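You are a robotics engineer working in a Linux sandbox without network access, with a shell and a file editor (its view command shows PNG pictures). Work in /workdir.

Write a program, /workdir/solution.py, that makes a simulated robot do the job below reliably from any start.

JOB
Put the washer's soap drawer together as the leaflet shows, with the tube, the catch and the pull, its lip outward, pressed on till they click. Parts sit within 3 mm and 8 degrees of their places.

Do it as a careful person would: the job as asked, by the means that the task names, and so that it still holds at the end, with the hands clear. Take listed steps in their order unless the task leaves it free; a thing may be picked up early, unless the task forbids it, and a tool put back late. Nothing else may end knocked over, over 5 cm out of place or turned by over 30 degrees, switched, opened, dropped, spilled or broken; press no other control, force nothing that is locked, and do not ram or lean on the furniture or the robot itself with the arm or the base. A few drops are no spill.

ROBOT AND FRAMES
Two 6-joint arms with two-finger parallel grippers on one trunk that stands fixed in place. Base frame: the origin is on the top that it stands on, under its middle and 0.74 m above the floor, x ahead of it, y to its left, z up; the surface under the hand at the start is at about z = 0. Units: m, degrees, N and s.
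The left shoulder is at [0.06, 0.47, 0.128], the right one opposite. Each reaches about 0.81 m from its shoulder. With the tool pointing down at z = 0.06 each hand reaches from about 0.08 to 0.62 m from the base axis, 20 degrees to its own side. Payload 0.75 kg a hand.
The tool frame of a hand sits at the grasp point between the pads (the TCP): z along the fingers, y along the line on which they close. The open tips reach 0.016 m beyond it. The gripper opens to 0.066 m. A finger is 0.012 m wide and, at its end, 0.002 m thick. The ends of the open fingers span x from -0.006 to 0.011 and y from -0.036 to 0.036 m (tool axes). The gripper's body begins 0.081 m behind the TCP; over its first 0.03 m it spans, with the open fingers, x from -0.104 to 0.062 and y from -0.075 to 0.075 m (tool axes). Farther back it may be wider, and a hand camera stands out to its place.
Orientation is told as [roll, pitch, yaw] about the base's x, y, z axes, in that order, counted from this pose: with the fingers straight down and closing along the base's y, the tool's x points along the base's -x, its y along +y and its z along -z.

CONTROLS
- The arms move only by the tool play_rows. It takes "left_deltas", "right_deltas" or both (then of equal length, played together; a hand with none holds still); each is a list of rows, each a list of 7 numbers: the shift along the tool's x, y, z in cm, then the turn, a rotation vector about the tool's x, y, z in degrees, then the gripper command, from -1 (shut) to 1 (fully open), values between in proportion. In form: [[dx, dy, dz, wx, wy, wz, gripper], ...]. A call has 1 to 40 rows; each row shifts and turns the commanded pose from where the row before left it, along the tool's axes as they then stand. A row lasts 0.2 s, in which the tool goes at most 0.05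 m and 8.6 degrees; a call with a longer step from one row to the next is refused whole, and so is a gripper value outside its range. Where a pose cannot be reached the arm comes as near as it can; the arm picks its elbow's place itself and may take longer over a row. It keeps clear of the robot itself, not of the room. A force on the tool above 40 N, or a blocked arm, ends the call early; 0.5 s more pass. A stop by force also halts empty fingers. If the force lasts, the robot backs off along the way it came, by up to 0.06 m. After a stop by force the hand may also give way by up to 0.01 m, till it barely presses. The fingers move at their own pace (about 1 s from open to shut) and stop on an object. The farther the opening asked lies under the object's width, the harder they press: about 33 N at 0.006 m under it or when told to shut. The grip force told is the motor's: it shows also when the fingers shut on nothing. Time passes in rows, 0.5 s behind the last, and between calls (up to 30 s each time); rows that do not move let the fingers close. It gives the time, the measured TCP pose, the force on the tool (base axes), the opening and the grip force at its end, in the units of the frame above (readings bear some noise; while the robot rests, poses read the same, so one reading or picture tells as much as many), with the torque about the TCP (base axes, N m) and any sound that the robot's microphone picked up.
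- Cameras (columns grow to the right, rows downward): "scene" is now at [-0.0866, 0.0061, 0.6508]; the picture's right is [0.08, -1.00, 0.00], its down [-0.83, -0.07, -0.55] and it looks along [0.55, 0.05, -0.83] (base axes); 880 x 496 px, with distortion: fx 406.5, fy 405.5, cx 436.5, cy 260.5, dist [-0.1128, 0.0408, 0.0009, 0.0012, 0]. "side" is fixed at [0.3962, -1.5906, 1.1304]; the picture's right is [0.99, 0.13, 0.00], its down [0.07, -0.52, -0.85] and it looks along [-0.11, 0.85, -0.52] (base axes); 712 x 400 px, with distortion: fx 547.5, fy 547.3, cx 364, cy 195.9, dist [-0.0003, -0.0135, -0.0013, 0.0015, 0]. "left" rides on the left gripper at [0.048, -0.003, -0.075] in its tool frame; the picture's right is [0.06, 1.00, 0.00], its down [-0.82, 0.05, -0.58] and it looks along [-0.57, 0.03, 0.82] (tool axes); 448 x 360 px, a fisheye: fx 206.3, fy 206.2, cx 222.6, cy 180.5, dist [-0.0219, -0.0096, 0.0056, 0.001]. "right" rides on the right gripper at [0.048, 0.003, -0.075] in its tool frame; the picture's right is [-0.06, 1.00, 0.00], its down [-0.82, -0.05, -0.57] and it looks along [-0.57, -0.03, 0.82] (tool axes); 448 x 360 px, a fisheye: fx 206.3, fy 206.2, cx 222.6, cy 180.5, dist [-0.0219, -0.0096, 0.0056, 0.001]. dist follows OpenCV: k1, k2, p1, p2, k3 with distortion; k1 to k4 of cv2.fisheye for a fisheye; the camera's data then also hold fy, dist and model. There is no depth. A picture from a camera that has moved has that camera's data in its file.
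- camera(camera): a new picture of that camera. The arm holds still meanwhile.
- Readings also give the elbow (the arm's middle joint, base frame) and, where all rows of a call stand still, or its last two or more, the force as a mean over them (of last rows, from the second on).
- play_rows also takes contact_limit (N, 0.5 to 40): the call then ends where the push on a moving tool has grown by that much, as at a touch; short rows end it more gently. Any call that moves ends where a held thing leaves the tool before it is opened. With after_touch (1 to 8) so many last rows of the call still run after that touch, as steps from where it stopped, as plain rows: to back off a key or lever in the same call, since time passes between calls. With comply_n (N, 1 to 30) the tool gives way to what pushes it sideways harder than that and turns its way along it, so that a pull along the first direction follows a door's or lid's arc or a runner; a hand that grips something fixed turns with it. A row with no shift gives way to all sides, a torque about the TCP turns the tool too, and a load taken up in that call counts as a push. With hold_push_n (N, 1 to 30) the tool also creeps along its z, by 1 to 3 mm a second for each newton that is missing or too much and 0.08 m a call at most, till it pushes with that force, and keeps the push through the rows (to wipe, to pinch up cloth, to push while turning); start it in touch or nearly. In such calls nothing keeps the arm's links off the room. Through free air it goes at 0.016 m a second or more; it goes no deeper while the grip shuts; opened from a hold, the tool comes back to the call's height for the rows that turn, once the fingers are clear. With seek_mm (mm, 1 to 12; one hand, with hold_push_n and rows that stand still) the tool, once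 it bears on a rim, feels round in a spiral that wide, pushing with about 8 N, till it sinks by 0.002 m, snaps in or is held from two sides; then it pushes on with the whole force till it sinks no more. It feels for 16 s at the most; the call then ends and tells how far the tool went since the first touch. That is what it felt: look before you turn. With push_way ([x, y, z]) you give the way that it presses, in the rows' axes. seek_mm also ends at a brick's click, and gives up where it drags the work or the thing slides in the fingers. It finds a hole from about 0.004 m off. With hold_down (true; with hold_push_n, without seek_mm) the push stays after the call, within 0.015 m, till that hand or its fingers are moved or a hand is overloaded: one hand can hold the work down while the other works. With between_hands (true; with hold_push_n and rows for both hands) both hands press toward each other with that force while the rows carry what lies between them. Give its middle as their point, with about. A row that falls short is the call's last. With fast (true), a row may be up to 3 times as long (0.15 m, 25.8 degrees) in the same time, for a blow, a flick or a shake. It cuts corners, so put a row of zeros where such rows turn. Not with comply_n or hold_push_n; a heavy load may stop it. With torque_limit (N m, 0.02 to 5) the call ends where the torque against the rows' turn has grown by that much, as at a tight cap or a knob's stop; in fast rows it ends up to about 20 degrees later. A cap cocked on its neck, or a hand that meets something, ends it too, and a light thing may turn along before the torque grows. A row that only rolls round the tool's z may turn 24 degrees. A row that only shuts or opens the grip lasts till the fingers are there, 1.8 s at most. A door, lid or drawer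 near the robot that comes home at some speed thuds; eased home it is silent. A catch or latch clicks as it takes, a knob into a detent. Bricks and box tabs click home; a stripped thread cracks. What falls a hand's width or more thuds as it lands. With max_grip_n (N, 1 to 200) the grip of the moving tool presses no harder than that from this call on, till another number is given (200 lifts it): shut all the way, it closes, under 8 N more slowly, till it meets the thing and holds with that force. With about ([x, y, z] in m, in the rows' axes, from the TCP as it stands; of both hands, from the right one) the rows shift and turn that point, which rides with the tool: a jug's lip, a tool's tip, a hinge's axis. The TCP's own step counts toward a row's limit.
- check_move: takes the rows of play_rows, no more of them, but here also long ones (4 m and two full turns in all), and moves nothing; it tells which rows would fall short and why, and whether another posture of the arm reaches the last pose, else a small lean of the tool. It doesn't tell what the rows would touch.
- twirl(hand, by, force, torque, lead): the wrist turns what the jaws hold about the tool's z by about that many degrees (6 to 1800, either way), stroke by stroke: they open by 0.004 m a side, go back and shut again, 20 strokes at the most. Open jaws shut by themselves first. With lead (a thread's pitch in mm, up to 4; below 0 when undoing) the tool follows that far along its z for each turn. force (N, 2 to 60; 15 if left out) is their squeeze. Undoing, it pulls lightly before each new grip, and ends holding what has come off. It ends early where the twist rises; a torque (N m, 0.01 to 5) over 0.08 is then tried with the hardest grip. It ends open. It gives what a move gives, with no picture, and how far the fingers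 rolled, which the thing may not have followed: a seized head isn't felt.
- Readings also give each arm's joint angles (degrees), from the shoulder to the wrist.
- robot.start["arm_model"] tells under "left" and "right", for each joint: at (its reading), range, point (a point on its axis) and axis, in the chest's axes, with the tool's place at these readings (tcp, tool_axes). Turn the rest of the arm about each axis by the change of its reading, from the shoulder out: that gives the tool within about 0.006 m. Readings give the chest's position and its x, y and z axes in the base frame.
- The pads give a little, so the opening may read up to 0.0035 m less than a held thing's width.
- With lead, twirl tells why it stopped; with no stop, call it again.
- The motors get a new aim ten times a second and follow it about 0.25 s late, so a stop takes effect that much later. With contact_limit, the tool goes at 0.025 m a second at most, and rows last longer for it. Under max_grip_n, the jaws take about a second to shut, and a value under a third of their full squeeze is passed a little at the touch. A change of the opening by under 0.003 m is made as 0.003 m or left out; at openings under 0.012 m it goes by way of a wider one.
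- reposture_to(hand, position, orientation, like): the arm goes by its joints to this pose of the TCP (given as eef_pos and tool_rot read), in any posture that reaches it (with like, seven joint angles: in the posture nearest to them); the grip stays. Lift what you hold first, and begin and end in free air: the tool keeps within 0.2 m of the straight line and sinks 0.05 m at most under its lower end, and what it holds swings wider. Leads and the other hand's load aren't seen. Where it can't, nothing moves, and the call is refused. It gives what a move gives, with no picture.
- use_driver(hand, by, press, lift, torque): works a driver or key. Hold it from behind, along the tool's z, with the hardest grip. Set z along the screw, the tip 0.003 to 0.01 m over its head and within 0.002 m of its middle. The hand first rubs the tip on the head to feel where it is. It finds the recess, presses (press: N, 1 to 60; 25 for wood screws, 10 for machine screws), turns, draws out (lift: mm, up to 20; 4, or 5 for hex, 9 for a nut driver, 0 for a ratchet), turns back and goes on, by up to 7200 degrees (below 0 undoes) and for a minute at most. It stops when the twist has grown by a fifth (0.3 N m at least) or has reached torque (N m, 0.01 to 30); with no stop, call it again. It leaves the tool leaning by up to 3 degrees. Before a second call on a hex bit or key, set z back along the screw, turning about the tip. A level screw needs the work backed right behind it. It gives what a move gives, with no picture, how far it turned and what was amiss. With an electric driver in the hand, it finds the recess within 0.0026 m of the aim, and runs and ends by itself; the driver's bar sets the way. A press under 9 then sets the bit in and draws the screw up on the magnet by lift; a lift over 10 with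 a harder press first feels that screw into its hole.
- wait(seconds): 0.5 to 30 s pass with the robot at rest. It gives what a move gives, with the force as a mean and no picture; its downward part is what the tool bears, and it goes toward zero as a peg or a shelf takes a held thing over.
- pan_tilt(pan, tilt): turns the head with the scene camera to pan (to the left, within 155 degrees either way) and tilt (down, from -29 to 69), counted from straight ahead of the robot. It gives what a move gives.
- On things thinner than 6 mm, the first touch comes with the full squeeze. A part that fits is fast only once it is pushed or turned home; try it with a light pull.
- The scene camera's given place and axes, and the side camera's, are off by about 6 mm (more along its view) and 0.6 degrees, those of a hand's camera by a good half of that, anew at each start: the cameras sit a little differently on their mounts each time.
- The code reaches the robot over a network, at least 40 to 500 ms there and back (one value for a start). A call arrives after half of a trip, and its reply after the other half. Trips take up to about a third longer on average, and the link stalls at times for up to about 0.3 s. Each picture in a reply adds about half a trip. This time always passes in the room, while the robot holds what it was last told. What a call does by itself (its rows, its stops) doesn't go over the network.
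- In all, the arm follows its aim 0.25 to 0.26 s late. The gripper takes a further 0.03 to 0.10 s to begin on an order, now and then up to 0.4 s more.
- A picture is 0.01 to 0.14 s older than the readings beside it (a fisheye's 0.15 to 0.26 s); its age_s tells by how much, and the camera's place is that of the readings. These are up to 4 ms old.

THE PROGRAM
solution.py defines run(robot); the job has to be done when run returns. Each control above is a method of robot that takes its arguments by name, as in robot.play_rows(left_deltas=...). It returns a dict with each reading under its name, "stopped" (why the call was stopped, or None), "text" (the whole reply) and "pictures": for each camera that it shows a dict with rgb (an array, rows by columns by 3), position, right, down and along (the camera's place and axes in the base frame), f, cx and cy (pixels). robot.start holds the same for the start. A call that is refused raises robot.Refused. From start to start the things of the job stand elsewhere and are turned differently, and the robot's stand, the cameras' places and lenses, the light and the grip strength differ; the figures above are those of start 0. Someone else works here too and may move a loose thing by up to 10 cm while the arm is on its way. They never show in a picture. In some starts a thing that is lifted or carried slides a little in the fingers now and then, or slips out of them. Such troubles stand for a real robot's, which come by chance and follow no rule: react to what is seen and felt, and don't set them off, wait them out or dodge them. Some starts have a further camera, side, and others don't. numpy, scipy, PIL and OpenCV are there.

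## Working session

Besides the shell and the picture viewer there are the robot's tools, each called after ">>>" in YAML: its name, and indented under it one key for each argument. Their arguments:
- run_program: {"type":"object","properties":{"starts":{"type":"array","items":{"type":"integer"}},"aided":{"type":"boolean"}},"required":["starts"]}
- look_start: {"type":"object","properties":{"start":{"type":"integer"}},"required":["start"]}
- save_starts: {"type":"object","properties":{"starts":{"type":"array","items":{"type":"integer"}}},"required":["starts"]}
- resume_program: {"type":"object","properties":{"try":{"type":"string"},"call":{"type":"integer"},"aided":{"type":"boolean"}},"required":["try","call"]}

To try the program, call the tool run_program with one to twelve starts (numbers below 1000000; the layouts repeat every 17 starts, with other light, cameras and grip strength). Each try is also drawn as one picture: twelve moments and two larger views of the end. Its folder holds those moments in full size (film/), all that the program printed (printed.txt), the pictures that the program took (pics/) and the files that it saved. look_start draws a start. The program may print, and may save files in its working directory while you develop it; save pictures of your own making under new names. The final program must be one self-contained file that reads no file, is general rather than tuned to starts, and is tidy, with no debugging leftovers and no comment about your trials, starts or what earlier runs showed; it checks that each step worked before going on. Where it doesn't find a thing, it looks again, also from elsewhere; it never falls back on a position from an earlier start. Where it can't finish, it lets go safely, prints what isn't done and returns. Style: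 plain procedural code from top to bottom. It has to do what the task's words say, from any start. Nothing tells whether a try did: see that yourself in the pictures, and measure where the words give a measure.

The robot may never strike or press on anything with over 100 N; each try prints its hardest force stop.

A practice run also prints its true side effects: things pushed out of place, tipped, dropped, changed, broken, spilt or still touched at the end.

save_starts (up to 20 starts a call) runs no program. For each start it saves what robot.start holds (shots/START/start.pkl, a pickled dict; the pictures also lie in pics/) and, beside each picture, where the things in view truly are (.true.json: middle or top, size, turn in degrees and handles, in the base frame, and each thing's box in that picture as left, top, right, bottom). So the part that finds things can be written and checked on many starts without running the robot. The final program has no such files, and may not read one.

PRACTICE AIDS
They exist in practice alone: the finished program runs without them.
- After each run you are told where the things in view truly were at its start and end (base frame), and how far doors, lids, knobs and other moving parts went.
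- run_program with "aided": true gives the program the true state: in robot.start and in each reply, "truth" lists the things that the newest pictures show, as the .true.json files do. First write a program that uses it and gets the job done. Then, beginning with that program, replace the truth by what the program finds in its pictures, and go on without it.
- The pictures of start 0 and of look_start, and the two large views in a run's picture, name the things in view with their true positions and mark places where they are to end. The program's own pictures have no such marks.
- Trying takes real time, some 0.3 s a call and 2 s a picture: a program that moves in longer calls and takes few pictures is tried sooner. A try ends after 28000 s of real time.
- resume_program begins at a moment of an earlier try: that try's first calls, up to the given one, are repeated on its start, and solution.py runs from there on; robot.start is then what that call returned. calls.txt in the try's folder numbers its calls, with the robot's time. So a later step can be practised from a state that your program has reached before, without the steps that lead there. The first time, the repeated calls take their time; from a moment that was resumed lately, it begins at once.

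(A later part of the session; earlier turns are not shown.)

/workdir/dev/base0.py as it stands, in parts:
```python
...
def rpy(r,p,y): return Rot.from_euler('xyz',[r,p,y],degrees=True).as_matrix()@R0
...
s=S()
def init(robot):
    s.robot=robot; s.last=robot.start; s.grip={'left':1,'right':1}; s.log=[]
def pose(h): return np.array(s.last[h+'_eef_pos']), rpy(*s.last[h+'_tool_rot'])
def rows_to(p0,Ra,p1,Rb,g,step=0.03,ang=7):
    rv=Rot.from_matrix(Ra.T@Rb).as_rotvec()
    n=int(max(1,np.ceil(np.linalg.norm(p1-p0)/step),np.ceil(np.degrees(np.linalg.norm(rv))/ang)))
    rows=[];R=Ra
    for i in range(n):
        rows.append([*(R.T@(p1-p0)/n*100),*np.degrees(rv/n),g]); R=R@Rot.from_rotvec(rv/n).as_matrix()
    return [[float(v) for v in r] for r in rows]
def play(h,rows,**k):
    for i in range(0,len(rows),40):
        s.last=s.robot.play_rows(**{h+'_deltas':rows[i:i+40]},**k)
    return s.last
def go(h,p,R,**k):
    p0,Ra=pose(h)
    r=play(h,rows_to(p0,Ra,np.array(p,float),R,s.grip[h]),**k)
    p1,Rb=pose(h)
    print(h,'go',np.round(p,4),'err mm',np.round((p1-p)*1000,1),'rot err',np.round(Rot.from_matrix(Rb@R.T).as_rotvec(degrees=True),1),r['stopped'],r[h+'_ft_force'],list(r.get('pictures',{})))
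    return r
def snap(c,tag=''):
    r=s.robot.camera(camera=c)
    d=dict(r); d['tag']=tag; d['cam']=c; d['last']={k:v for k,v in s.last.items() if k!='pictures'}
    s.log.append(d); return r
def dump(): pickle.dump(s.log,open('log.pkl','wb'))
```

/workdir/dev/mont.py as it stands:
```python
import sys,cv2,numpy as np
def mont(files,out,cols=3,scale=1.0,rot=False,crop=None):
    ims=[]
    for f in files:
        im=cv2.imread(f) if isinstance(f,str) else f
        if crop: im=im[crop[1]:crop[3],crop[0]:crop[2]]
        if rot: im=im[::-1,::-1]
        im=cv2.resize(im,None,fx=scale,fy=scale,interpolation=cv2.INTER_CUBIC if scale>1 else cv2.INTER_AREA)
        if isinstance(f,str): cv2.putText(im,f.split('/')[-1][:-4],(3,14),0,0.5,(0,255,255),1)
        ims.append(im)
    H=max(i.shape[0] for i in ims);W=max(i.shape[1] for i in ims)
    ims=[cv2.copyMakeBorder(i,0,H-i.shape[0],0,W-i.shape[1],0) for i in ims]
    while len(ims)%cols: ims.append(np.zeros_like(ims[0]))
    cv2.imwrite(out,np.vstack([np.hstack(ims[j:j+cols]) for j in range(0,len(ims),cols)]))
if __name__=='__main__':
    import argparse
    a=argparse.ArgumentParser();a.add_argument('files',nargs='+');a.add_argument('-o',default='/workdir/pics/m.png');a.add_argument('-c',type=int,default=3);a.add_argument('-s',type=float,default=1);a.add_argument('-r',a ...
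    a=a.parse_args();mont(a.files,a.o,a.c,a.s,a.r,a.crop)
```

View /workdir/pics/m.png

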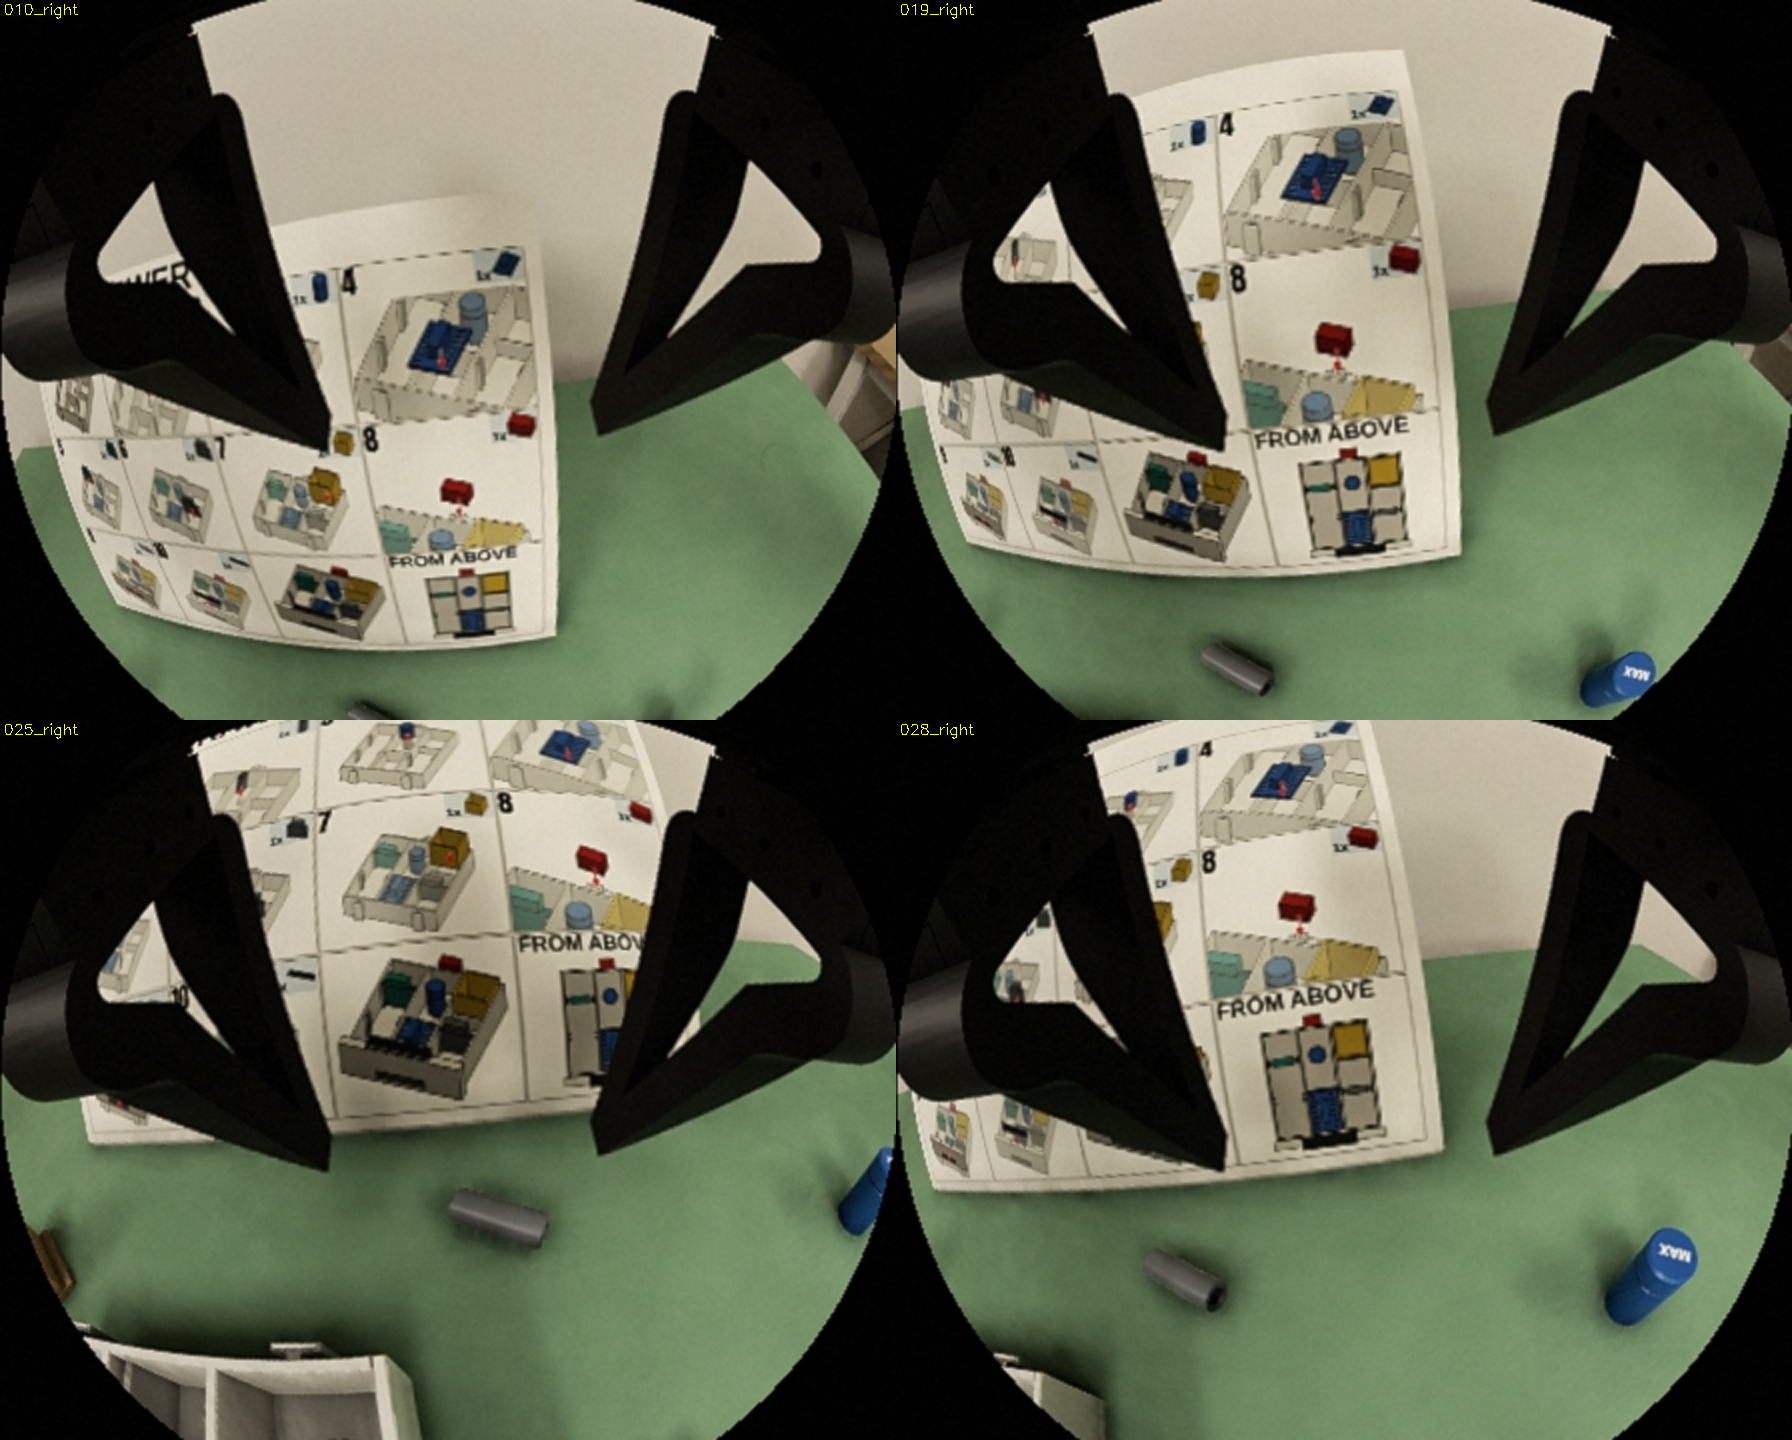

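View /workdir/runs/003_start0/film.png

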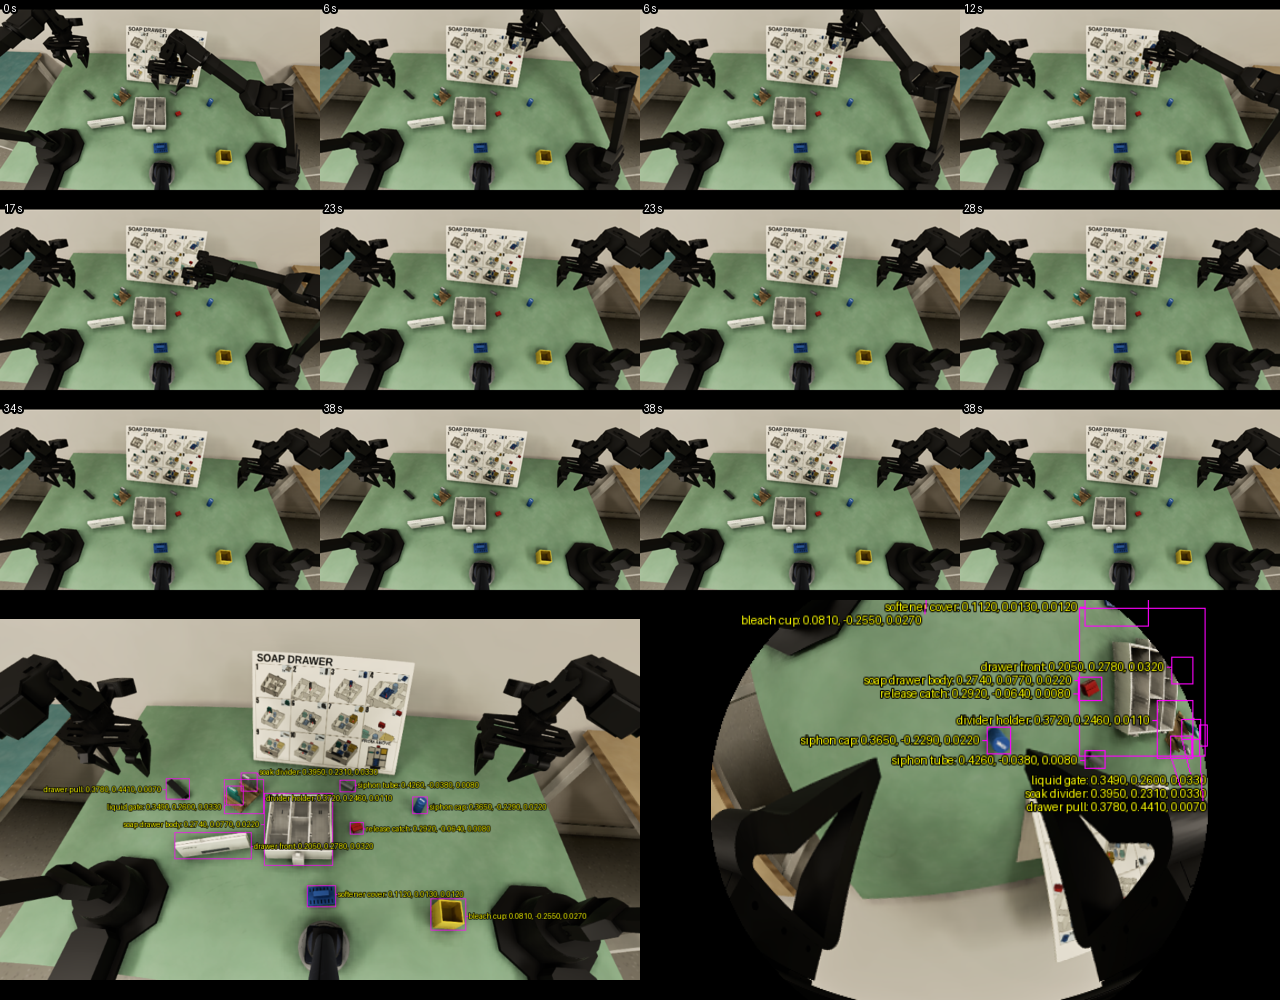

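```bash
cd /workdir; cat > dev/kin0.py <<'EOF'
SH={'left':np.array([0.06,0.47,0.128]),'right':np.array([0.06,-0.47,0.128])}
L1,L2,L3,BEND=0.3059,0.3,0.1997,11.31
def ik(h,p,R):
    """joint angles (6) elbow-up, both wrist solutions; None when out of reach"""
    m=1 if h=='right' else -1
    w=p-L3*R[:,2]-SH[h]
    az=np.arctan2(w[1],w[0]); r=np.hypot(w[0],w[1]); d=np.hypot(r,w[2])
    if d>L1+L2-0.002 or d<0.1: return None
    el=np.arctan2(w[2],r)
    a1=np.arccos((L1*L1+d*d-L2*L2)/(2*L1*d)); a2=np.arccos((L2*L2+d*d-L1*L1)/(2*L2*d))
    q2=90-np.degrees(el+a1)-BEND; fe=el-a2
    q4=90-q2-np.degrees(fe)
    F=Rot.from_euler('yz',[-fe,az]).as_matrix()
    z=F.T@R[:,2]
    q6=np.degrees(np.arccos(np.clip(z[0],-1,1))); q5=np.arctan2(z[1],-z[2])
    W=F@Rot.from_euler('yx',[np.radians(q6),q5]).as_matrix()
    y=W.T@R[:,1]
    q7=np.degrees(np.arctan2(y[2],y[1]))
    return np.array([m*np.degrees(az),q2,q4,m*np.degrees(q5),q6,m*q7])
def ok(h,p,R):
    q=ik(h,p,R)
    return q is not None and -100<q[1]<67 and 20<q[2]<172 and abs(q[3])<170 and 8<q[4]<122 and abs(q[5])<168
EOF
cat > dev/t.py <<'EOF'
exec(open('dev/base0.py').read()); exec(open('dev/kin0.py').read())
L=pickle.load(open('runs/003_start0/log.pkl','rb'))
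for d in L[3::2]:
    l=d['last']
    for h in ('left','right'):
        print(h,l[h+'_joint angles'],np.round(ik(h,np.array(l[h+'_eef_pos']),rpy(*l[h+'_tool_rot'])),1))
print(L[0]['taken'],L[0]['pictures'].keys(), L[0]['truth'][:2])
EOF
python3 dev/t.py; python3 dev/mont.py shots/{1,2,3,4,5,6,7,8,9,10,11,12,13,14,15,16}/pics/000_right.png -c 4 -r
```

```text
left [20.6, -29.2, 0.0, 113.2, -0.1, 95.9, 20.5] [ 20.6 -29.3 113.3  -0.   95.9  20.5]
right [42.9, 36.0, 0.0, 30.0, -13.0, 99.7, 39.5] [ 42.9  35.8  30.3 -13.   99.5  39.6]
left [20.6, -29.3, 0.0, 113.3, -0.1, 95.9, 20.5] [ 20.6 -29.4 113.4  -0.   95.9  20.5]Traceback (most recent call last):
  File "/workdir/dev/t.py", line 6, in <module>
    print(h,l[h+'_joint angles'],np.round(ik(h,np.array(l[h+'_eef_pos']),rpy(*l[h+'_tool_rot'])),1))
                                 ~~~~~~~~^^^^^^^^^^^^^^^^^^^^^^^^^^^^^^^^^^^^^^^^^^^^^^^^^^^^^^^^^^
    return _wrapfunc(a, 'round', decimals=decimals, out=out)
    return _wrapit(obj, method, *args, **kwds)
    result = getattr(arr, method)(*args, **kwds)
TypeError: unsupported operand type(s) for *: 'NoneType' and 'float'
```

View /workdir/pics/m.png

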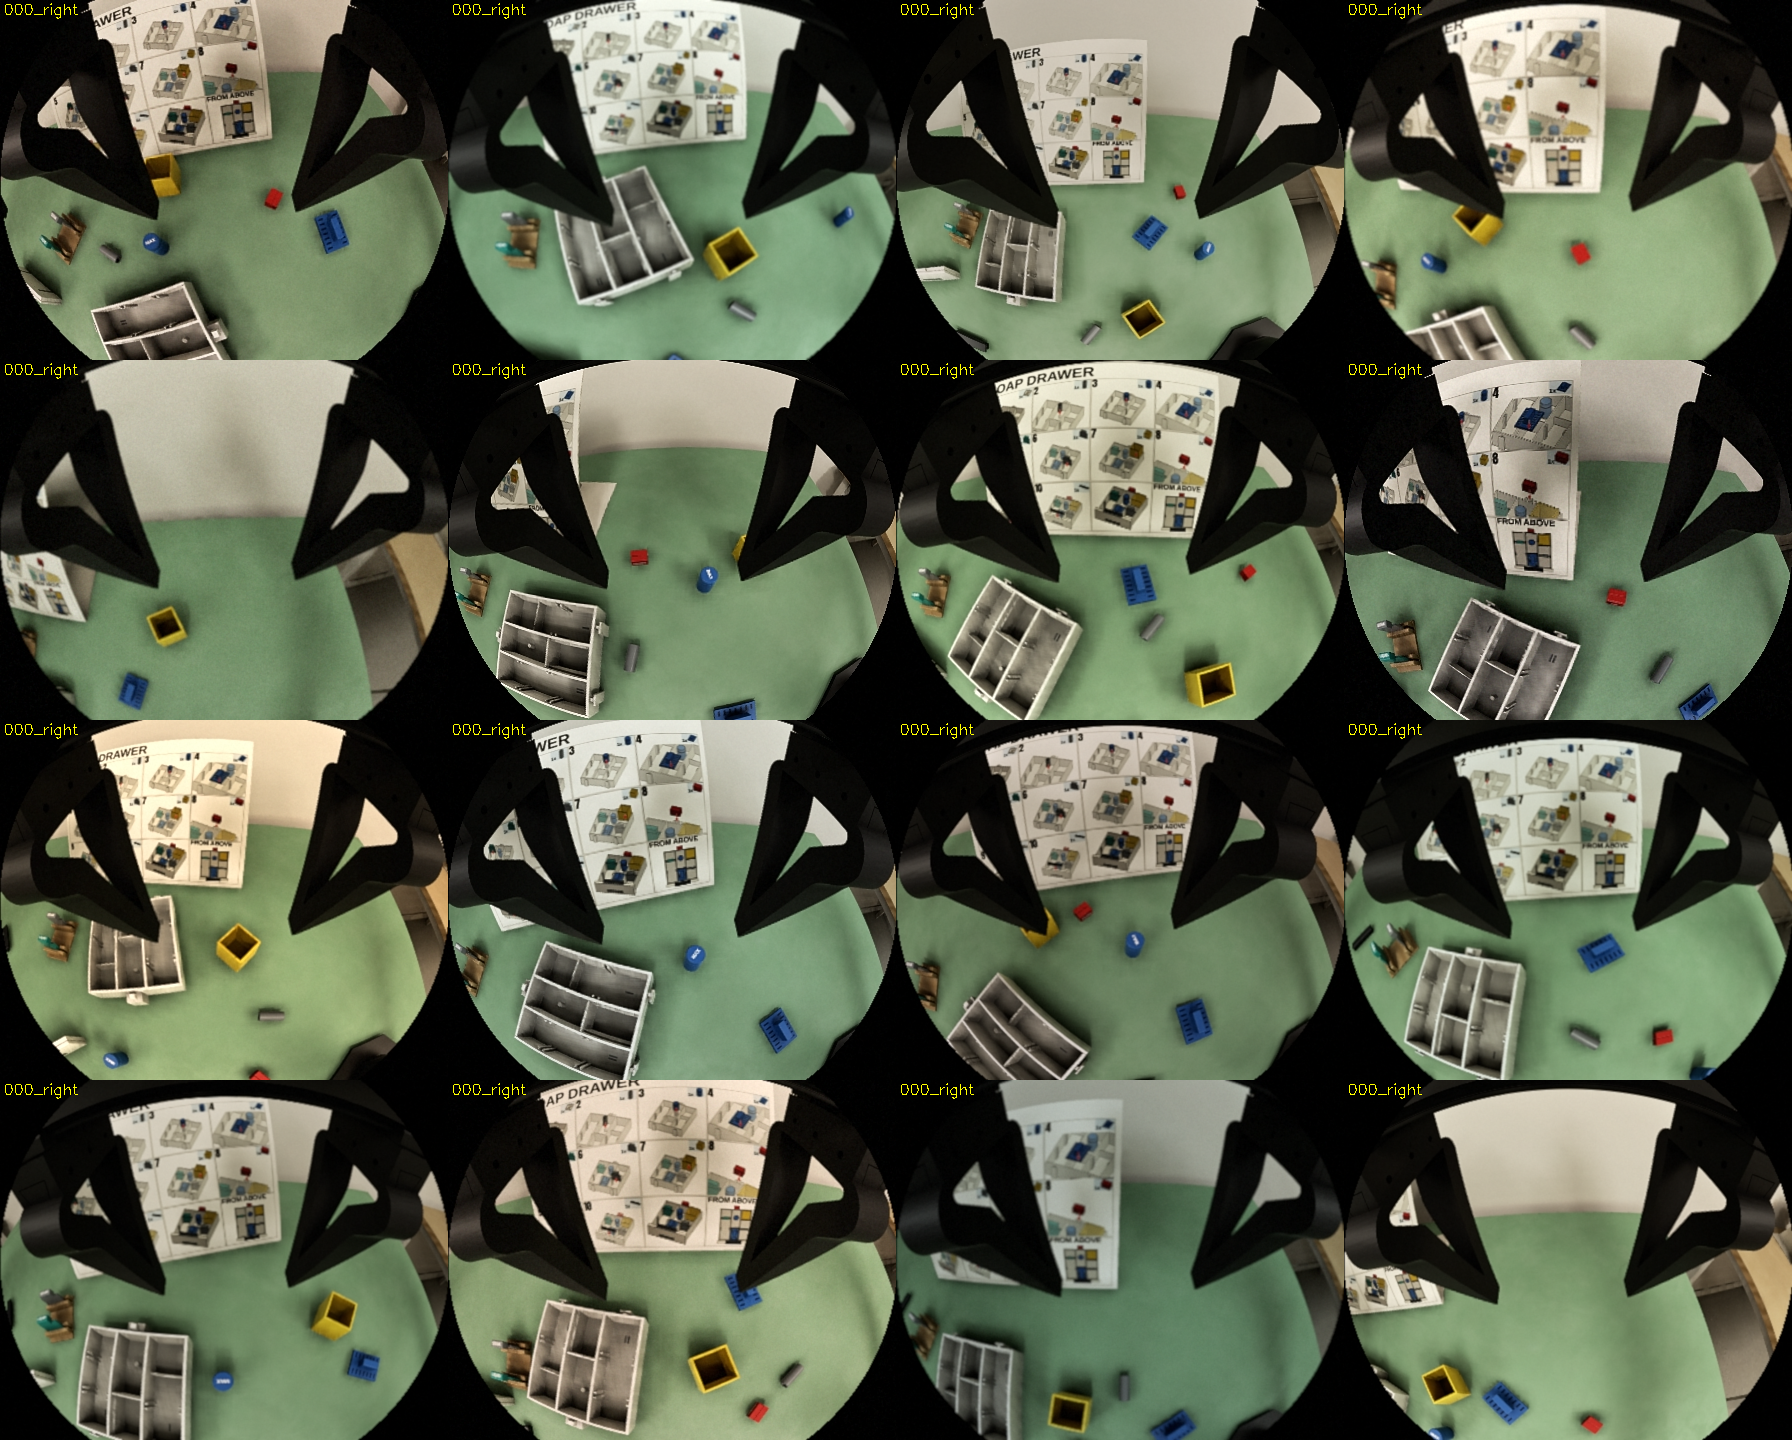

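```bash
cd /workdir; cat >> dev/kin0.py <<'EOF'
def fk(h,q):
    m=1 if h=='right' else -1
    az,q2,q4,q5,q6,q7=np.radians(q*[m,1,1,m,1,m])
    Z=Rot.from_euler('z',az).as_matrix()
    a=q2+np.radians(BEND); fe=np.pi/2-q2-q4
    F=Z@Rot.from_euler('y',-fe).as_matrix()
    w=SH[h]+Z@np.array([L1*np.sin(a),0,L1*np.cos(a)])+L2*F[:,0]
    W=F@Rot.from_euler('yx',[q6,q5]).as_matrix()@Rot.from_euler('x',q7).as_matrix()
    R=np.stack([-W[:,2],W[:,1],W[:,0]],1)
    return w+L3*R[:,2],R
def goj(h,p,R):
    qa=np.array(s.last[h+'_joint angles'])[[0,1,3,4,5,6]]; qb=ik(h,np.array(p),R)
    n=int(max(1,np.ceil(np.abs(qb-qa).max()/3.0)))
    rows=[]; p0,Ra=fk(h,qa)
    for i in range(1,n+1):
        p1,Rb=fk(h,qa+(qb-qa)*i/n)
        rows+=rows_to(p0,Ra,p1,Rb,s.grip[h],0.045,8); p0,Ra=p1,Rb
    r=play(h,rows)
    if r['stopped']: print('STOP',r['stopped'])
    p1,Rb=pose(h)
    print(h,'goj',np.round(p,3),'err mm',np.round((p1-p)*1000,1),'rot err',np.round(Rot.from_matrix(Rb@R.T).as_rotvec(degrees=True),1),r[h+'_ft_force'])
def truth():
    for t in s.last.get('truth',[]): s.T[t['name']]=t
EOF
cat > dev/e2.py <<'EOF'
def run(robot):
    init(robot); s.T={}; truth()
    park={'left':[0.22,0.42,0.22],'right':[0.22,-0.42,0.22]}
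    for h in park: goj(h,np.array(park[h]),rpy(0,0,0))
    snap('scene','all')
    T=dict(s.T)
    def views(h,name,c,zs,yaws=range(0,360,45)):
        V=[]
        for tilt,z in zs:
            for y in yaws:
                R=rpy(0,-tilt,y)
                dirn=R@np.array([-np.sin(np.radians(22)),0,np.cos(np.radians(22))])
                camz=z+(R@[0.048,0,-0.075])[2]
                cam=c-dirn*(camz-c[2])/(-dirn[2])
                p=cam-R@[0.048,0,-0.075]
                if ok(h,p,R) and np.hypot(*p[:2])>0.15 and np.hypot(*cam[:2])>0.15 and p[0]<0.45: V.append((ik(h,p,R)[5],tilt,y,p,R))
        V.sort(key=lambda v:v[0])
        for _,tilt,y,p,R in V:
            p0,Ra=pose(h)
            if p0[2]<0.085: go(h,[p0[0],p0[1],0.10],Ra)
            pu=p.copy(); pu[2]=max(p[2],0.10)
            if not ok(h,pu,R): continue
            goj(h,pu,R)
            if pu[2]>p[2]: go(h,p,R)
            s.last=robot.wait(seconds=0.5)
            snap(h,f'{name} tilt{tilt} yaw{y}')
        p0,Ra=pose(h)
        if p0[2]<0.085: go(h,[p0[0],p0[1],0.10],Ra)
    for h,names in (('right',['soap drawer body','siphon tube','release catch','siphon cap','softener cover','bleach cup']),('left',['soap drawer body','divider holder','drawer front','drawer pull'])):
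        for n in names:
            c=np.array(T[n]['centre'])
            if n=='soap drawer body':
                views(h,n,c,[(0,0.13),(-20,0.10)])
                a=np.radians(T[n]['yaw']); B=Rot.from_euler('z',a).as_matrix()
                for off in ([0,0.08,0],[0,-0.08,0],[0.05,0.0,0],[-0.05,0.0,0]):
                    views(h,n+str(off),c+B@off,[(0,0.075)],range(0,360,60))
            elif n in ('siphon tube','release catch','drawer pull'): views(h,n,c,[(0,0.04),(35,0.04)])
            elif n=='softener cover': views(h,n,c,[(0,0.055),(35,0.055)],range(0,360,60))
            else: views(h,n,c+[0,0,0.01],[(0,0.09),(30,0.09)],range(0,360,60))
        goj(h,np.array(park[h]),rpy(0,0,0))
    dump()
EOF
cat > dev/t.py <<'EOF'
exec(open('dev/base0.py').read()); exec(open('dev/kin0.py').read())
for h in SH:
    p=np.array([0.3,0.1 if h=='left' else -0.1,0.1]);R=rpy(10,20,70)
    p1,R1=fk(h,ik(h,p,R)); print(p1-p,np.abs(R1-R).max())
EOF
python3 dev/t.py; cat dev/base0.py dev/kin0.py dev/e2.py > solution.py
```

```text
[-5.55111512e-17  5.55111512e-17  0.00000000e+00] 2.7755575615628914e-16
[-5.55111512e-17 -8.32667268e-17 -1.11022302e-16] 1.6653345369377348e-16
```

>>> run_program:
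  starts: [10,8]
  aided: true

```text
start 10: the program ran to its end; ended at 1084 s after 623 calls; force stops 0; side effects: none; picture: runs/004_start10/film.png
truly, at the start (base frame, m): soap drawer body middle [0.287, -0.032, 0.022], turned -16.0 degrees; siphon cap middle [0.36, -0.191, 0.022], turned -42.0 degrees; softener cover middle [0.23, -0.31, 0.012], turned -69.0 degrees; liquid gate middle [0.3, 0.234, 0.033], turned -103.0 degrees; soak divider middle [0.352, 0.221, 0.033], turned -103.0 degrees; bleach cup middle [0.12, -0.104, 0.027], turned 1.0 degrees; drawer front middle [0.093, 0.222, 0.032], turned -78.0 degrees; siphon tube middle [0.114, 0.004, 0.008], turned -137.0 degrees; release catch middle [0.122, -0.206, 0.008], turned -20.0 degrees; drawer pull middle [0.244, 0.395, 0.007], turned 172.0 degrees; divider holder middle [0.326, 0.227, 0.011], turned -103.0 degrees; soap drawer leaflet middle [0.552, -0.026, 0.133], turned -78.0 degrees
truly, at the end (base frame, m): soap drawer body middle [0.287, -0.032, 0.022], turned -16.0 degrees; siphon cap middle [0.36, -0.191, 0.022], turned -42.0 degrees; softener cover middle [0.23, -0.31, 0.012], turned -69.0 degrees; liquid gate middle [0.3, 0.234, 0.033], turned -103.0 degrees; soak divider middle [0.352, 0.221, 0.033], turned -103.0 degrees; bleach cup middle [0.12, -0.104, 0.027], turned 1.0 degrees; drawer front middle [0.093, 0.222, 0.032], turned -78.0 degrees; siphon tube middle [0.114, 0.004, 0.008], turned -137.0 degrees; release catch middle [0.122, -0.206, 0.008], turned -20.0 degrees; drawer pull middle [0.244, 0.395, 0.007], turned 172.0 degrees; divider holder middle [0.326, 0.227, 0.011], turned -103.0 degrees
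247 0.392 0.1  ] err mm [-0.2 -0.4 -0.2] rot err [ 0.1  0.2 -0.3] [0.4, -0.2, -2.4]
left go [0.2471 0.3919 0.04  ] err mm [ 5.7 -3.   7.8] rot err [-0.7 -1.4 -0.1] None [1.4, -0.4, 0.6] []
left go [0.2525 0.3888 0.1   ] err mm [-4.2  2.3 -8.3] rot err [0.6 1.3 0.1] None [-0.2, 0.1, -0.3] []
left goj [0.248 0.395 0.1  ] err mm [-1.1 -0.7  1.9] rot err [-0.1  0.1 -0.3] [-0.3, -0.8, -2.4]
left go [0.2484 0.395  0.04  ] err mm [ 5.9 -3.4  8.2] rot err [-0.5 -1.3 -0.4] None [0.6, 0.0, 1.6] []
left go [0.2543 0.392  0.1   ] err mm [-5.1  2.8 -7. ] rot err [0.6 1.3 0.1] None [-0.1, -0.1, -1.1] []
left goj [0.247 0.398 0.1  ] err mm [ 0.9 -0.7  0.9] rot err [-0.4 -0.2  0. ] [1.2, -1.3, -1.6]
left go [0.2471 0.3981 0.04  ] err mm [ 6.  -1.4  5.9] rot err [-0.3 -1.2  0.4] None [0.1, -0.1, 1.7] []
left go [0.2528 0.3968 0.1   ] err mm [-4.8  2.3 -7. ] rot err [0.6 1.3 0.2] None [-0.1, 0.1, -1.4] []
left goj [0.223 0.395 0.1  ] err mm [ 4.2 -0.7  5.5] rot err [-0.5 -0.9  0.4] [0.5, -1.4, 1.2]
left go [0.2233 0.395  0.04  ] err mm [ 1.9  0.1 18.1] rot err [-0.3 -0.8 -0.2] None [0.6, 0.1, 0.8] []
left go [0.2246 0.3956 0.1   ] err mm [-2.4  3.2 -6.6] rot err [0.7 0.5 0.2] None [0.7, 0.5, -1.8] []
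left goj [0.244 0.399 0.1  ] err mm [-2.  -3.4  3.1] rot err [-0.4 -0.1 -1.3] [-2.2, 0.3, -1.0]
left go [0.244  0.3994 0.04  ] err mm [ 4.4 -3.1  5.6] rot err [-0.7 -0.4  0.2] None [0.3, -0.3, 2.3] []
left go [0.2484 0.3967 0.1   ] err mm [-4.7  2.8 -6.8] rot err [0.6 1.1 0.6] None [0.3, 0.4, -1.3] []
left goj [0.229 0.38  0.1  ] err mm [ 4.5 -2.3  5.8] rot err [-0.6 -1.   0.1] [1.3, 0.0, 0.8]
left go [0.2294 0.3804 0.04  ] err mm [0.5 1.6 1.3] rot err [ 0.1 -0.3  0.1] None [0.3, -0.2, 0.4] []
left go [0.23   0.3818 0.1   ] err mm [-2.6  4.2 -6.6] rot err [0.9 0.3 0.1] None [0.3, 0.3, -2.2] []
left goj [0.244 0.374 0.1  ] err mm [-0.9 -1.6  3.2] rot err [-0.2  0.2 -1.1] [-1.7, 1.7, -0.4]
left go [0.244  0.3743 0.04  ] err mm [ 3.3 -5.2  3.4] rot err [-0.7 -0.3  0.2] None [-0.3, -1.7, 0.9] []
left go [0.2474 0.3694 0.1   ] err mm [-3.3  5.2 -6.8] rot err [1.2 0.6 0.3] None [-0.3, 0.2, -1.1] []
left goj [0.241 0.398 0.1  ] err mm [ 2.9 -3.4  5. ] rot err [-0.6 -0.1 -0.4] [1.9, -0.2, 1.0]
left go [0.2409 0.3981 0.04  ] err mm [0.2 0.4 1.2] rot err [-0.2 -0.8  0.7] None [0.4, 0.6, 0.0] []
left go [0.2408 0.3986 0.1   ] err mm [-4.4  2.2 -7. ] rot err [0.5 1.1 0.2] None [-1.5, 0.3, -3.1] []
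left goj [0.22 0.42 0.22] err mm [ 0.1 -1.1 -0.3] rot err [-0.2 -0.1  0.1] [-0.3, 0.3, -0.9]

start 8: the program ran to its end; ended at 1298 s after 662 calls; force stops 0; side effects: none; picture: runs/004_start8/film.png
truly, at the start (base frame, m): soap drawer body middle [0.259, -0.006, 0.022], turned 67.0 degrees; siphon cap middle [0.139, -0.176, 0.022], turned 83.0 degrees; softener cover middle [0.176, -0.283, 0.012], turned -160.0 degrees; liquid gate middle [0.25, 0.177, 0.033], turned -70.0 degrees; soak divider middle [0.3, 0.196, 0.033], turned -70.0 degrees; bleach cup middle [0.074, -0.143, 0.027], turned -37.0 degrees; drawer front middle [0.175, 0.257, 0.032], turned -100.0 degrees; siphon tube middle [0.255, -0.222, 0.008], turned 140.0 degrees; release catch middle [0.374, -0.168, 0.008], turned 72.0 degrees; drawer pull middle [0.033, 0.128, 0.007], turned 41.0 degrees; divider holder middle [0.275, 0.186, 0.011], turned -70.0 degrees; soap drawer leaflet middle [0.531, 0.088, 0.133], turned -98.0 degrees
truly, at the end (base frame, m): soap drawer body middle [0.259, -0.006, 0.022], turned 67.0 degrees; siphon cap middle [0.139, -0.176, 0.022], turned 83.0 degrees; softener cover middle [0.176, -0.283, 0.012], turned -160.0 degrees; liquid gate middle [0.25, 0.177, 0.033], turned -70.0 degrees; soak divider middle [0.3, 0.196, 0.033], turned -70.0 degrees; bleach cup middle [0.074, -0.143, 0.027], turned -37.0 degrees; drawer front middle [0.175, 0.257, 0.032], turned -100.0 degrees; siphon tube middle [0.255, -0.222, 0.008], turned 140.0 degrees; release catch middle [0.374, -0.168, 0.008], turned 72.0 degrees; drawer pull middle [0.033, 0.128, 0.007], turned 41.0 degrees; divider holder middle [0.275, 0.186, 0.011], turned -70.0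 degrees
go [0.2442 0.1326 0.09  ] err mm [ 1.9 -2.2  3.3] rot err [-0.1 -0.2  0.1] None [-0.1, 0.5, 0.6] []
left goj [0.21  0.257 0.1  ] err mm [-1.3 -1.4 -3.2] rot err [ 0.6  0.3 -0.4] [1.4, -1.4, -0.4]
left go [0.2098 0.257  0.09  ] err mm [-0.5 -0.6  1.4] rot err [-0.3 -0.2 -0.2] None [1.0, -1.9, 0.6] []
left goj [0.177 0.257 0.1  ] err mm [ 1.2  0.8 -0.6] rot err [-0.   0.3  0.2] [1.9, -1.6, -0.1]
left go [0.1767 0.257  0.09  ] err mm [0.5 0.4 3.3] rot err [-0.6 -0.4  0.2] None [0.7, -0.5, 1.8] []
left goj [0.192 0.287 0.1  ] err mm [-3.  -0.6 -2.3] rot err [ 0.4 -0.1 -0.7] [2.1, -0.8, 0.0]
left go [0.1924 0.2871 0.09  ] err mm [-0.9  0.1  2.3] rot err [-0.2 -0.2  0.3] None [-1.6, -1.1, 0.5] []
left goj [0.176 0.258 0.1  ] err mm [ 0.7  4.7 -3.5] rot err [0.3 0.4 0.4] [-0.4, 1.6, -1.0]
left go [0.1758 0.2585 0.09  ] err mm [ 1.7 -1.9  2.2] rot err [-0.4 -0.1  0.1] None [0.2, 0.3, 0.1] []
left goj [0.174 0.258 0.1  ] err mm [-1.2  2.1 -4.1] rot err [ 1.2  0.3 -0.3] [0.7, 0.6, -1.4]
left go [0.1742 0.2585 0.09  ] err mm [ 1.5 -3.1  4.3] rot err [-0.6 -0.6  0.2] None [1.9, -2.1, 0.3] []
left goj [0.158 0.287 0.1  ] err mm [-0.7  0.4  0.3] rot err [-0.3 -0.1 -0.2] [1.0, -2.4, 0.8]
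left go [0.1576 0.2871 0.09  ] err mm [-1.3 -0.4  1.2] rot err [-0.4 -0.  -0.4] None [-1.0, -0.8, 1.0] []
left goj [0.173 0.257 0.1  ] err mm [-0.7  2.4 -2.5] rot err [ 0.5  0.1 -0.3] [-1.1, 0.8, -0.4]
left go [0.1733 0.257  0.09  ] err mm [ 1.8 -3.8  3.6] rot err [-0.6 -0.2  0.3] None [-0.2, -0.7, 1.1] []
left goj [0.14  0.257 0.1  ] err mm [ 0.9  0.5 -1.2] rot err [0.7 0.3 0.6] [0.2, -2.0, -0.5]
left go [0.1402 0.257  0.09  ] err mm [ 0.6 -0.2  2.5] rot err [-0.4 -0.1  0.4] None [1.0, -0.3, 1.3] []
left goj [0.174 0.256 0.1  ] err mm [-4.6  4.3 -4.5] rot err [ 0.5  0.1 -1.1] [-0.6, 1.9, -1.5]
left go [0.1742 0.2555 0.09  ] err mm [ 0.1 -0.1  1.2] rot err [-0.   0.1  0.3] None [-0.6, 1.3, -0.4] []
left goj [0.158 0.227 0.1  ] err mm [ 4.  -0.3  1. ] rot err [-0.3  0.2  0.7] [-0.7, 2.8, -0.2]
left go [0.1576 0.2269 0.09  ] err mm [ 1.2 -3.6  2.9] rot err [-0.3 -0.3  0.4] None [-0.1, 0.0, 1.1] []
left goj [0.048 0.143 0.1  ] err mm [-3.5  2.9 -4.8] rot err [ 1.1 -0.2 -0.6] [-0.2, -2.3, -0.7]
left go [0.0476 0.1426 0.04  ] err mm [ 0.1 -1.7  6.2] rot err [-1.  -0.3 -0.3] None [-1.1, -0.9, 1.1] []
left go [0.0481 0.1406 0.1   ] err mm [-0.3  4.9 -9.2] rot err [1.2 0.3 0.3] None [0.7, -0.2, -2.2] []
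left goj [0.22 0.42 0.22] err mm [-1.3 -3.8 -4.1] rot err [-1.2  1.2 -1. ] [0.1, -0.1, -0.8]
```

```bash
cd /workdir; cat > dev/view.py <<'EOF'
import sys,pickle,cv2,numpy as np
sys.path.insert(0,'/workdir/dev')
from mont import mont
run,pat=sys.argv[1:3]; cols=int(sys.argv[3]); sc=float(sys.argv[4]); crop=[int(v) for v in sys.argv[5].split(',')] if len(sys.argv)>5 and sys.argv[5]!='-' else None
L=pickle.load(open(f'/workdir/runs/{run}/log.pkl','rb'))
ims=[]
idx=[int(v) for v in pat.split(',')] if pat[0].isdigit() else [i for i,d in enumerate(L) if d['tag'].startswith(pat)]
gam=float(sys.argv[6]) if len(sys.argv)>6 else 1
for i in idx:
    d=L[i]; im=d['pictures'][d['cam']]['rgb'][:,:,::-1]
    if crop: im=im[crop[1]:crop[3],crop[0]:crop[2]]
    if d['cam']!='scene': im=im[::-1,::-1]
    im=(255*(im/255.)**gam).astype(np.uint8)
    im=cv2.resize(np.ascontiguousarray(im),None,fx=sc,fy=sc,interpolation=cv2.INTER_CUBIC)
    cv2.putText(im,f"{i} "+' '.join(d['tag'].split()[-2:]),(3,14),0,0.5,(0,255,255),1); ims.append(im)
print(len(ims)); mont(ims,'/workdir/pics/m.png',cols)
EOF
python3 -c "
import pickle,collections
for r in ('004_start10','004_start8'):
    L=pickle.load(open(f'runs/{r}/log.pkl','rb'))
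    c=collections.OrderedDict()
    for i,d in enumerate(L): c.setdefault((d['cam'],d['tag'].split(' tilt')[0]),[]).append(i)
    print(r,[(k[0][0],k[1],v[0],v[-1]) for k,v in c.items()])
"; python3 dev/view.py 004_start8 "release catch" 4 3 150,60,300,190
```

```text
004_start10 [('s', 'all', 0, 0), ('r', 'soap drawer body', 1, 16), ('r', 'soap drawer body[0, 0.08, 0]', 17, 21), ('r', 'soap drawer body[0, -0.08, 0]', 22, 26), ('r', 'soap drawer body[0.05, 0.0, 0]', 27, 31), ('r', 'soap drawer body[-0.05, 0.0, 0]', 32, 36), ('r', 'release catch', 37, 50), ('r', 'siphon cap', 51, 62), ('r', 'softener cover', 63, 73), ('r', 'bleach cup', 74, 81), ('l', 'soap drawer body', 82, 91), ('l', 'soap drawer body[0, 0.08, 0]', 92, 96), ('l', 'soap drawer body[-0.05, 0.0, 0]', 97, 101), ('l', 'divider holder', 102, 113), ('l', 'drawer front', 114, 124), ('l', 'drawer pull', 125, 138)]
004_start8 [('s', 'all', 0, 0), ('r', 'soap drawer body', 1, 16), ('r', 'soap drawer body[0, 0.08, 0]', 17, 21), ('r', 'soap drawer body[0, -0.08, 0]', 22, 26), ('r', 'soap drawer body[0.05, 0.0, 0]', 27, 31), ('r', 'soap drawer body[-0.05, 0.0, 0]', 32, 36), ('r', 'siphon tube', 37, 50), ('r', 'release catch', 51, 64), ('r', 'siphon cap', 65, 74), ('r', 'softener cover', 75, 84), ('r', 'bleach cup', 85, 90), ('l', 'soap drawer body', 91, 104), ('l', 'soap drawer body[0, 0.08, 0]', 105, 109), ('l', 'soap drawer body[0, -0.08, 0]', 110, 114), ('l', 'soap drawer body[0.05, 0.0, 0]', 115, 119), ('l', 'soap drawer body[-0.05, 0.0, 0]', 120, 124), ('l', 'divider holder', 125, 134), ('l', 'drawer front', 135, 144), ('l', 'drawer pull', 145, 145)]
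14
```

View /workdir/pics/m.png

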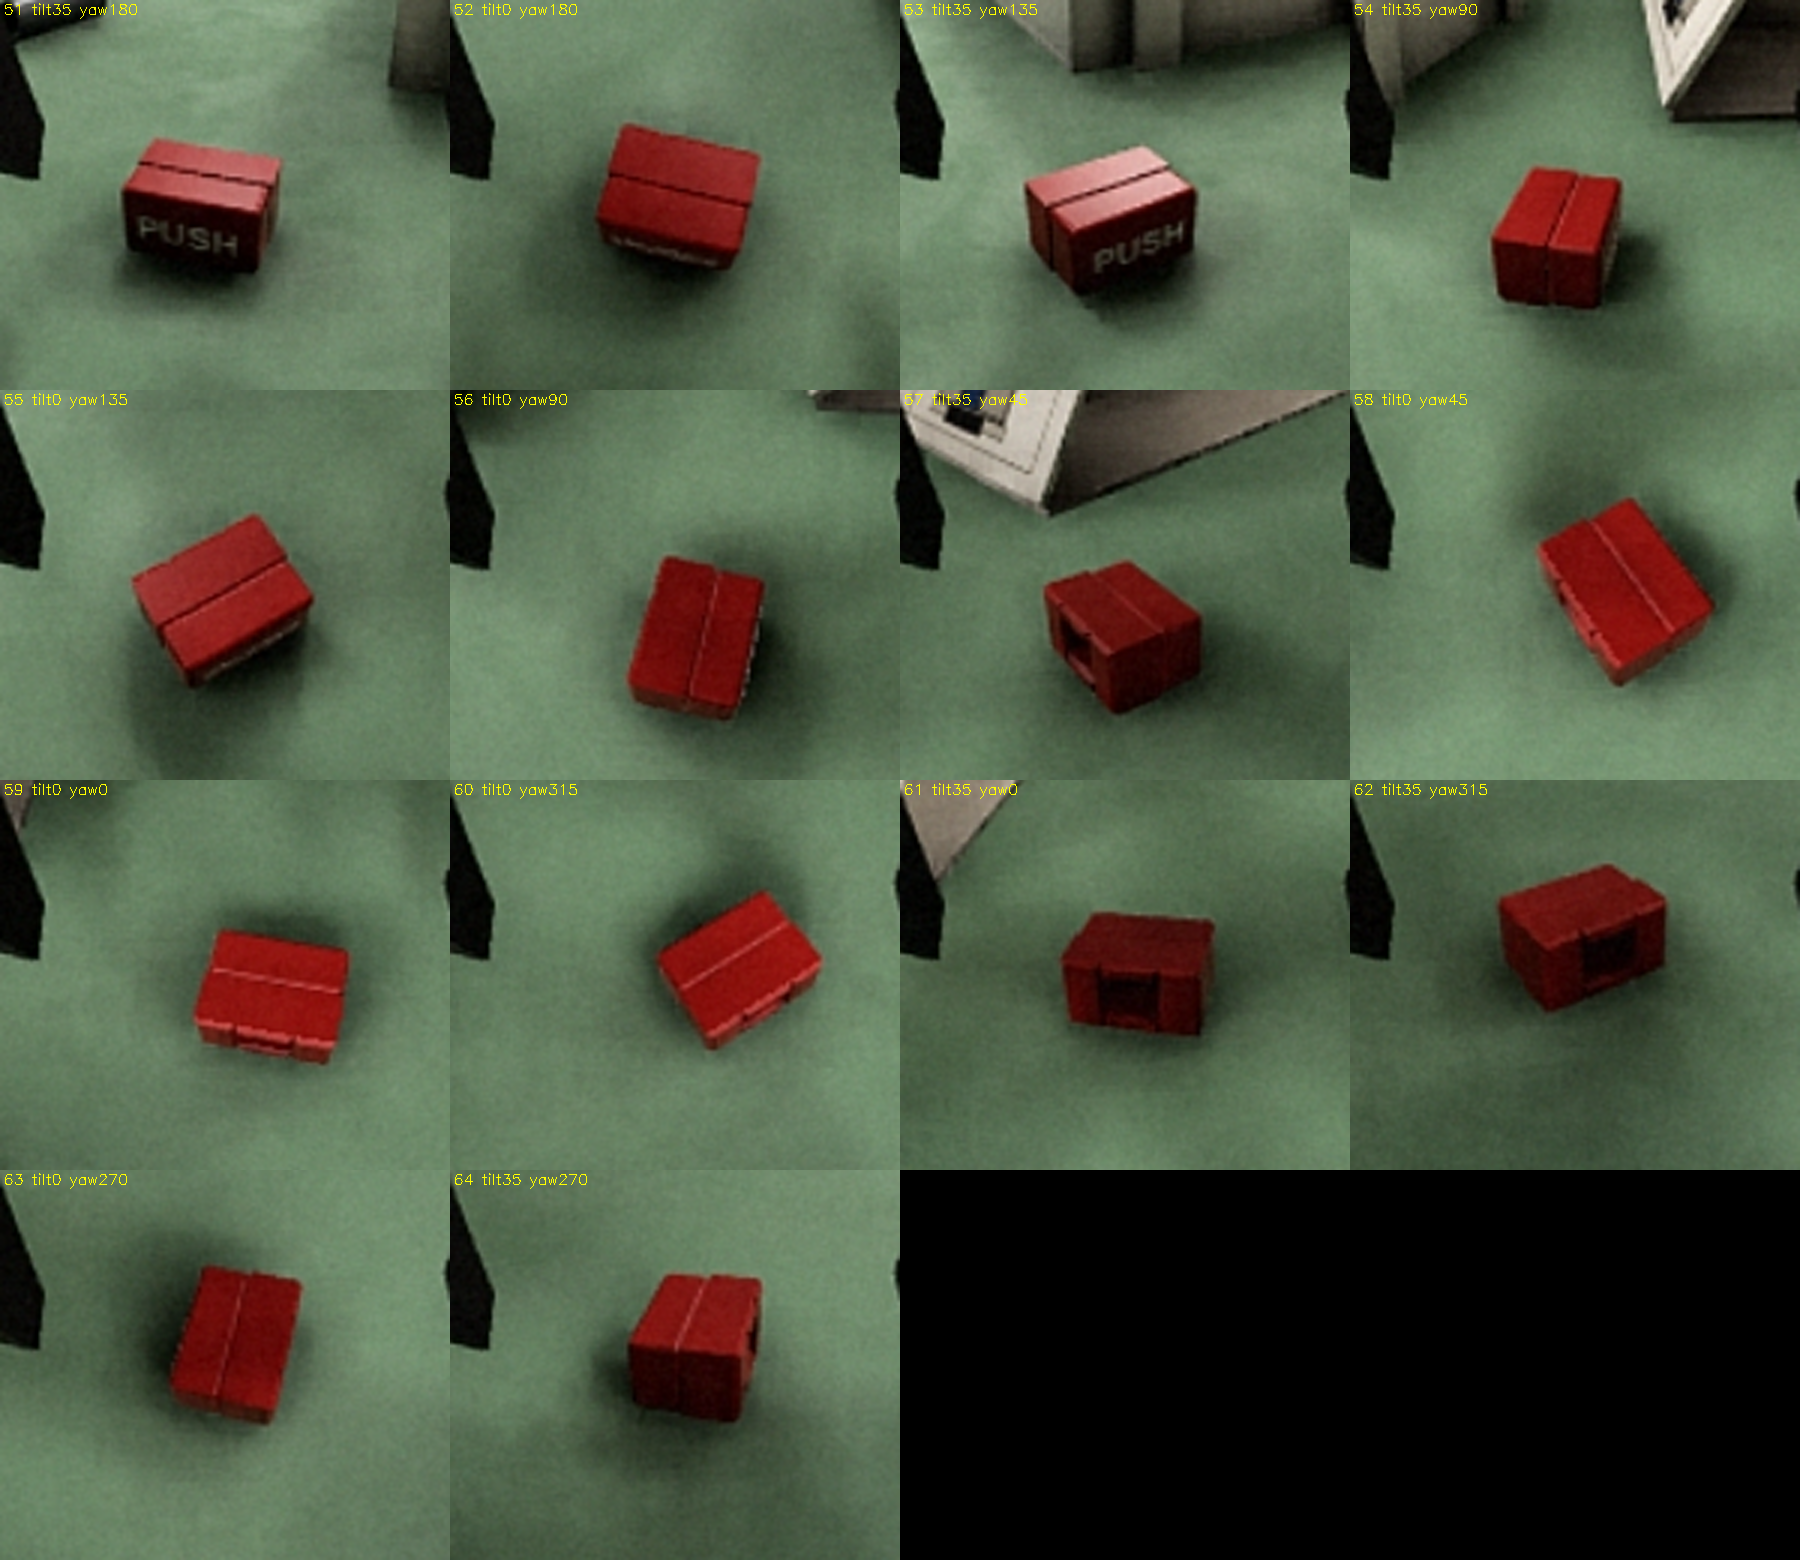

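```bash
cd /workdir; python3 dev/view.py 004_start8 17,19,22,24,27,32 3 1.5 20,0,428,300
```

```text
6
```

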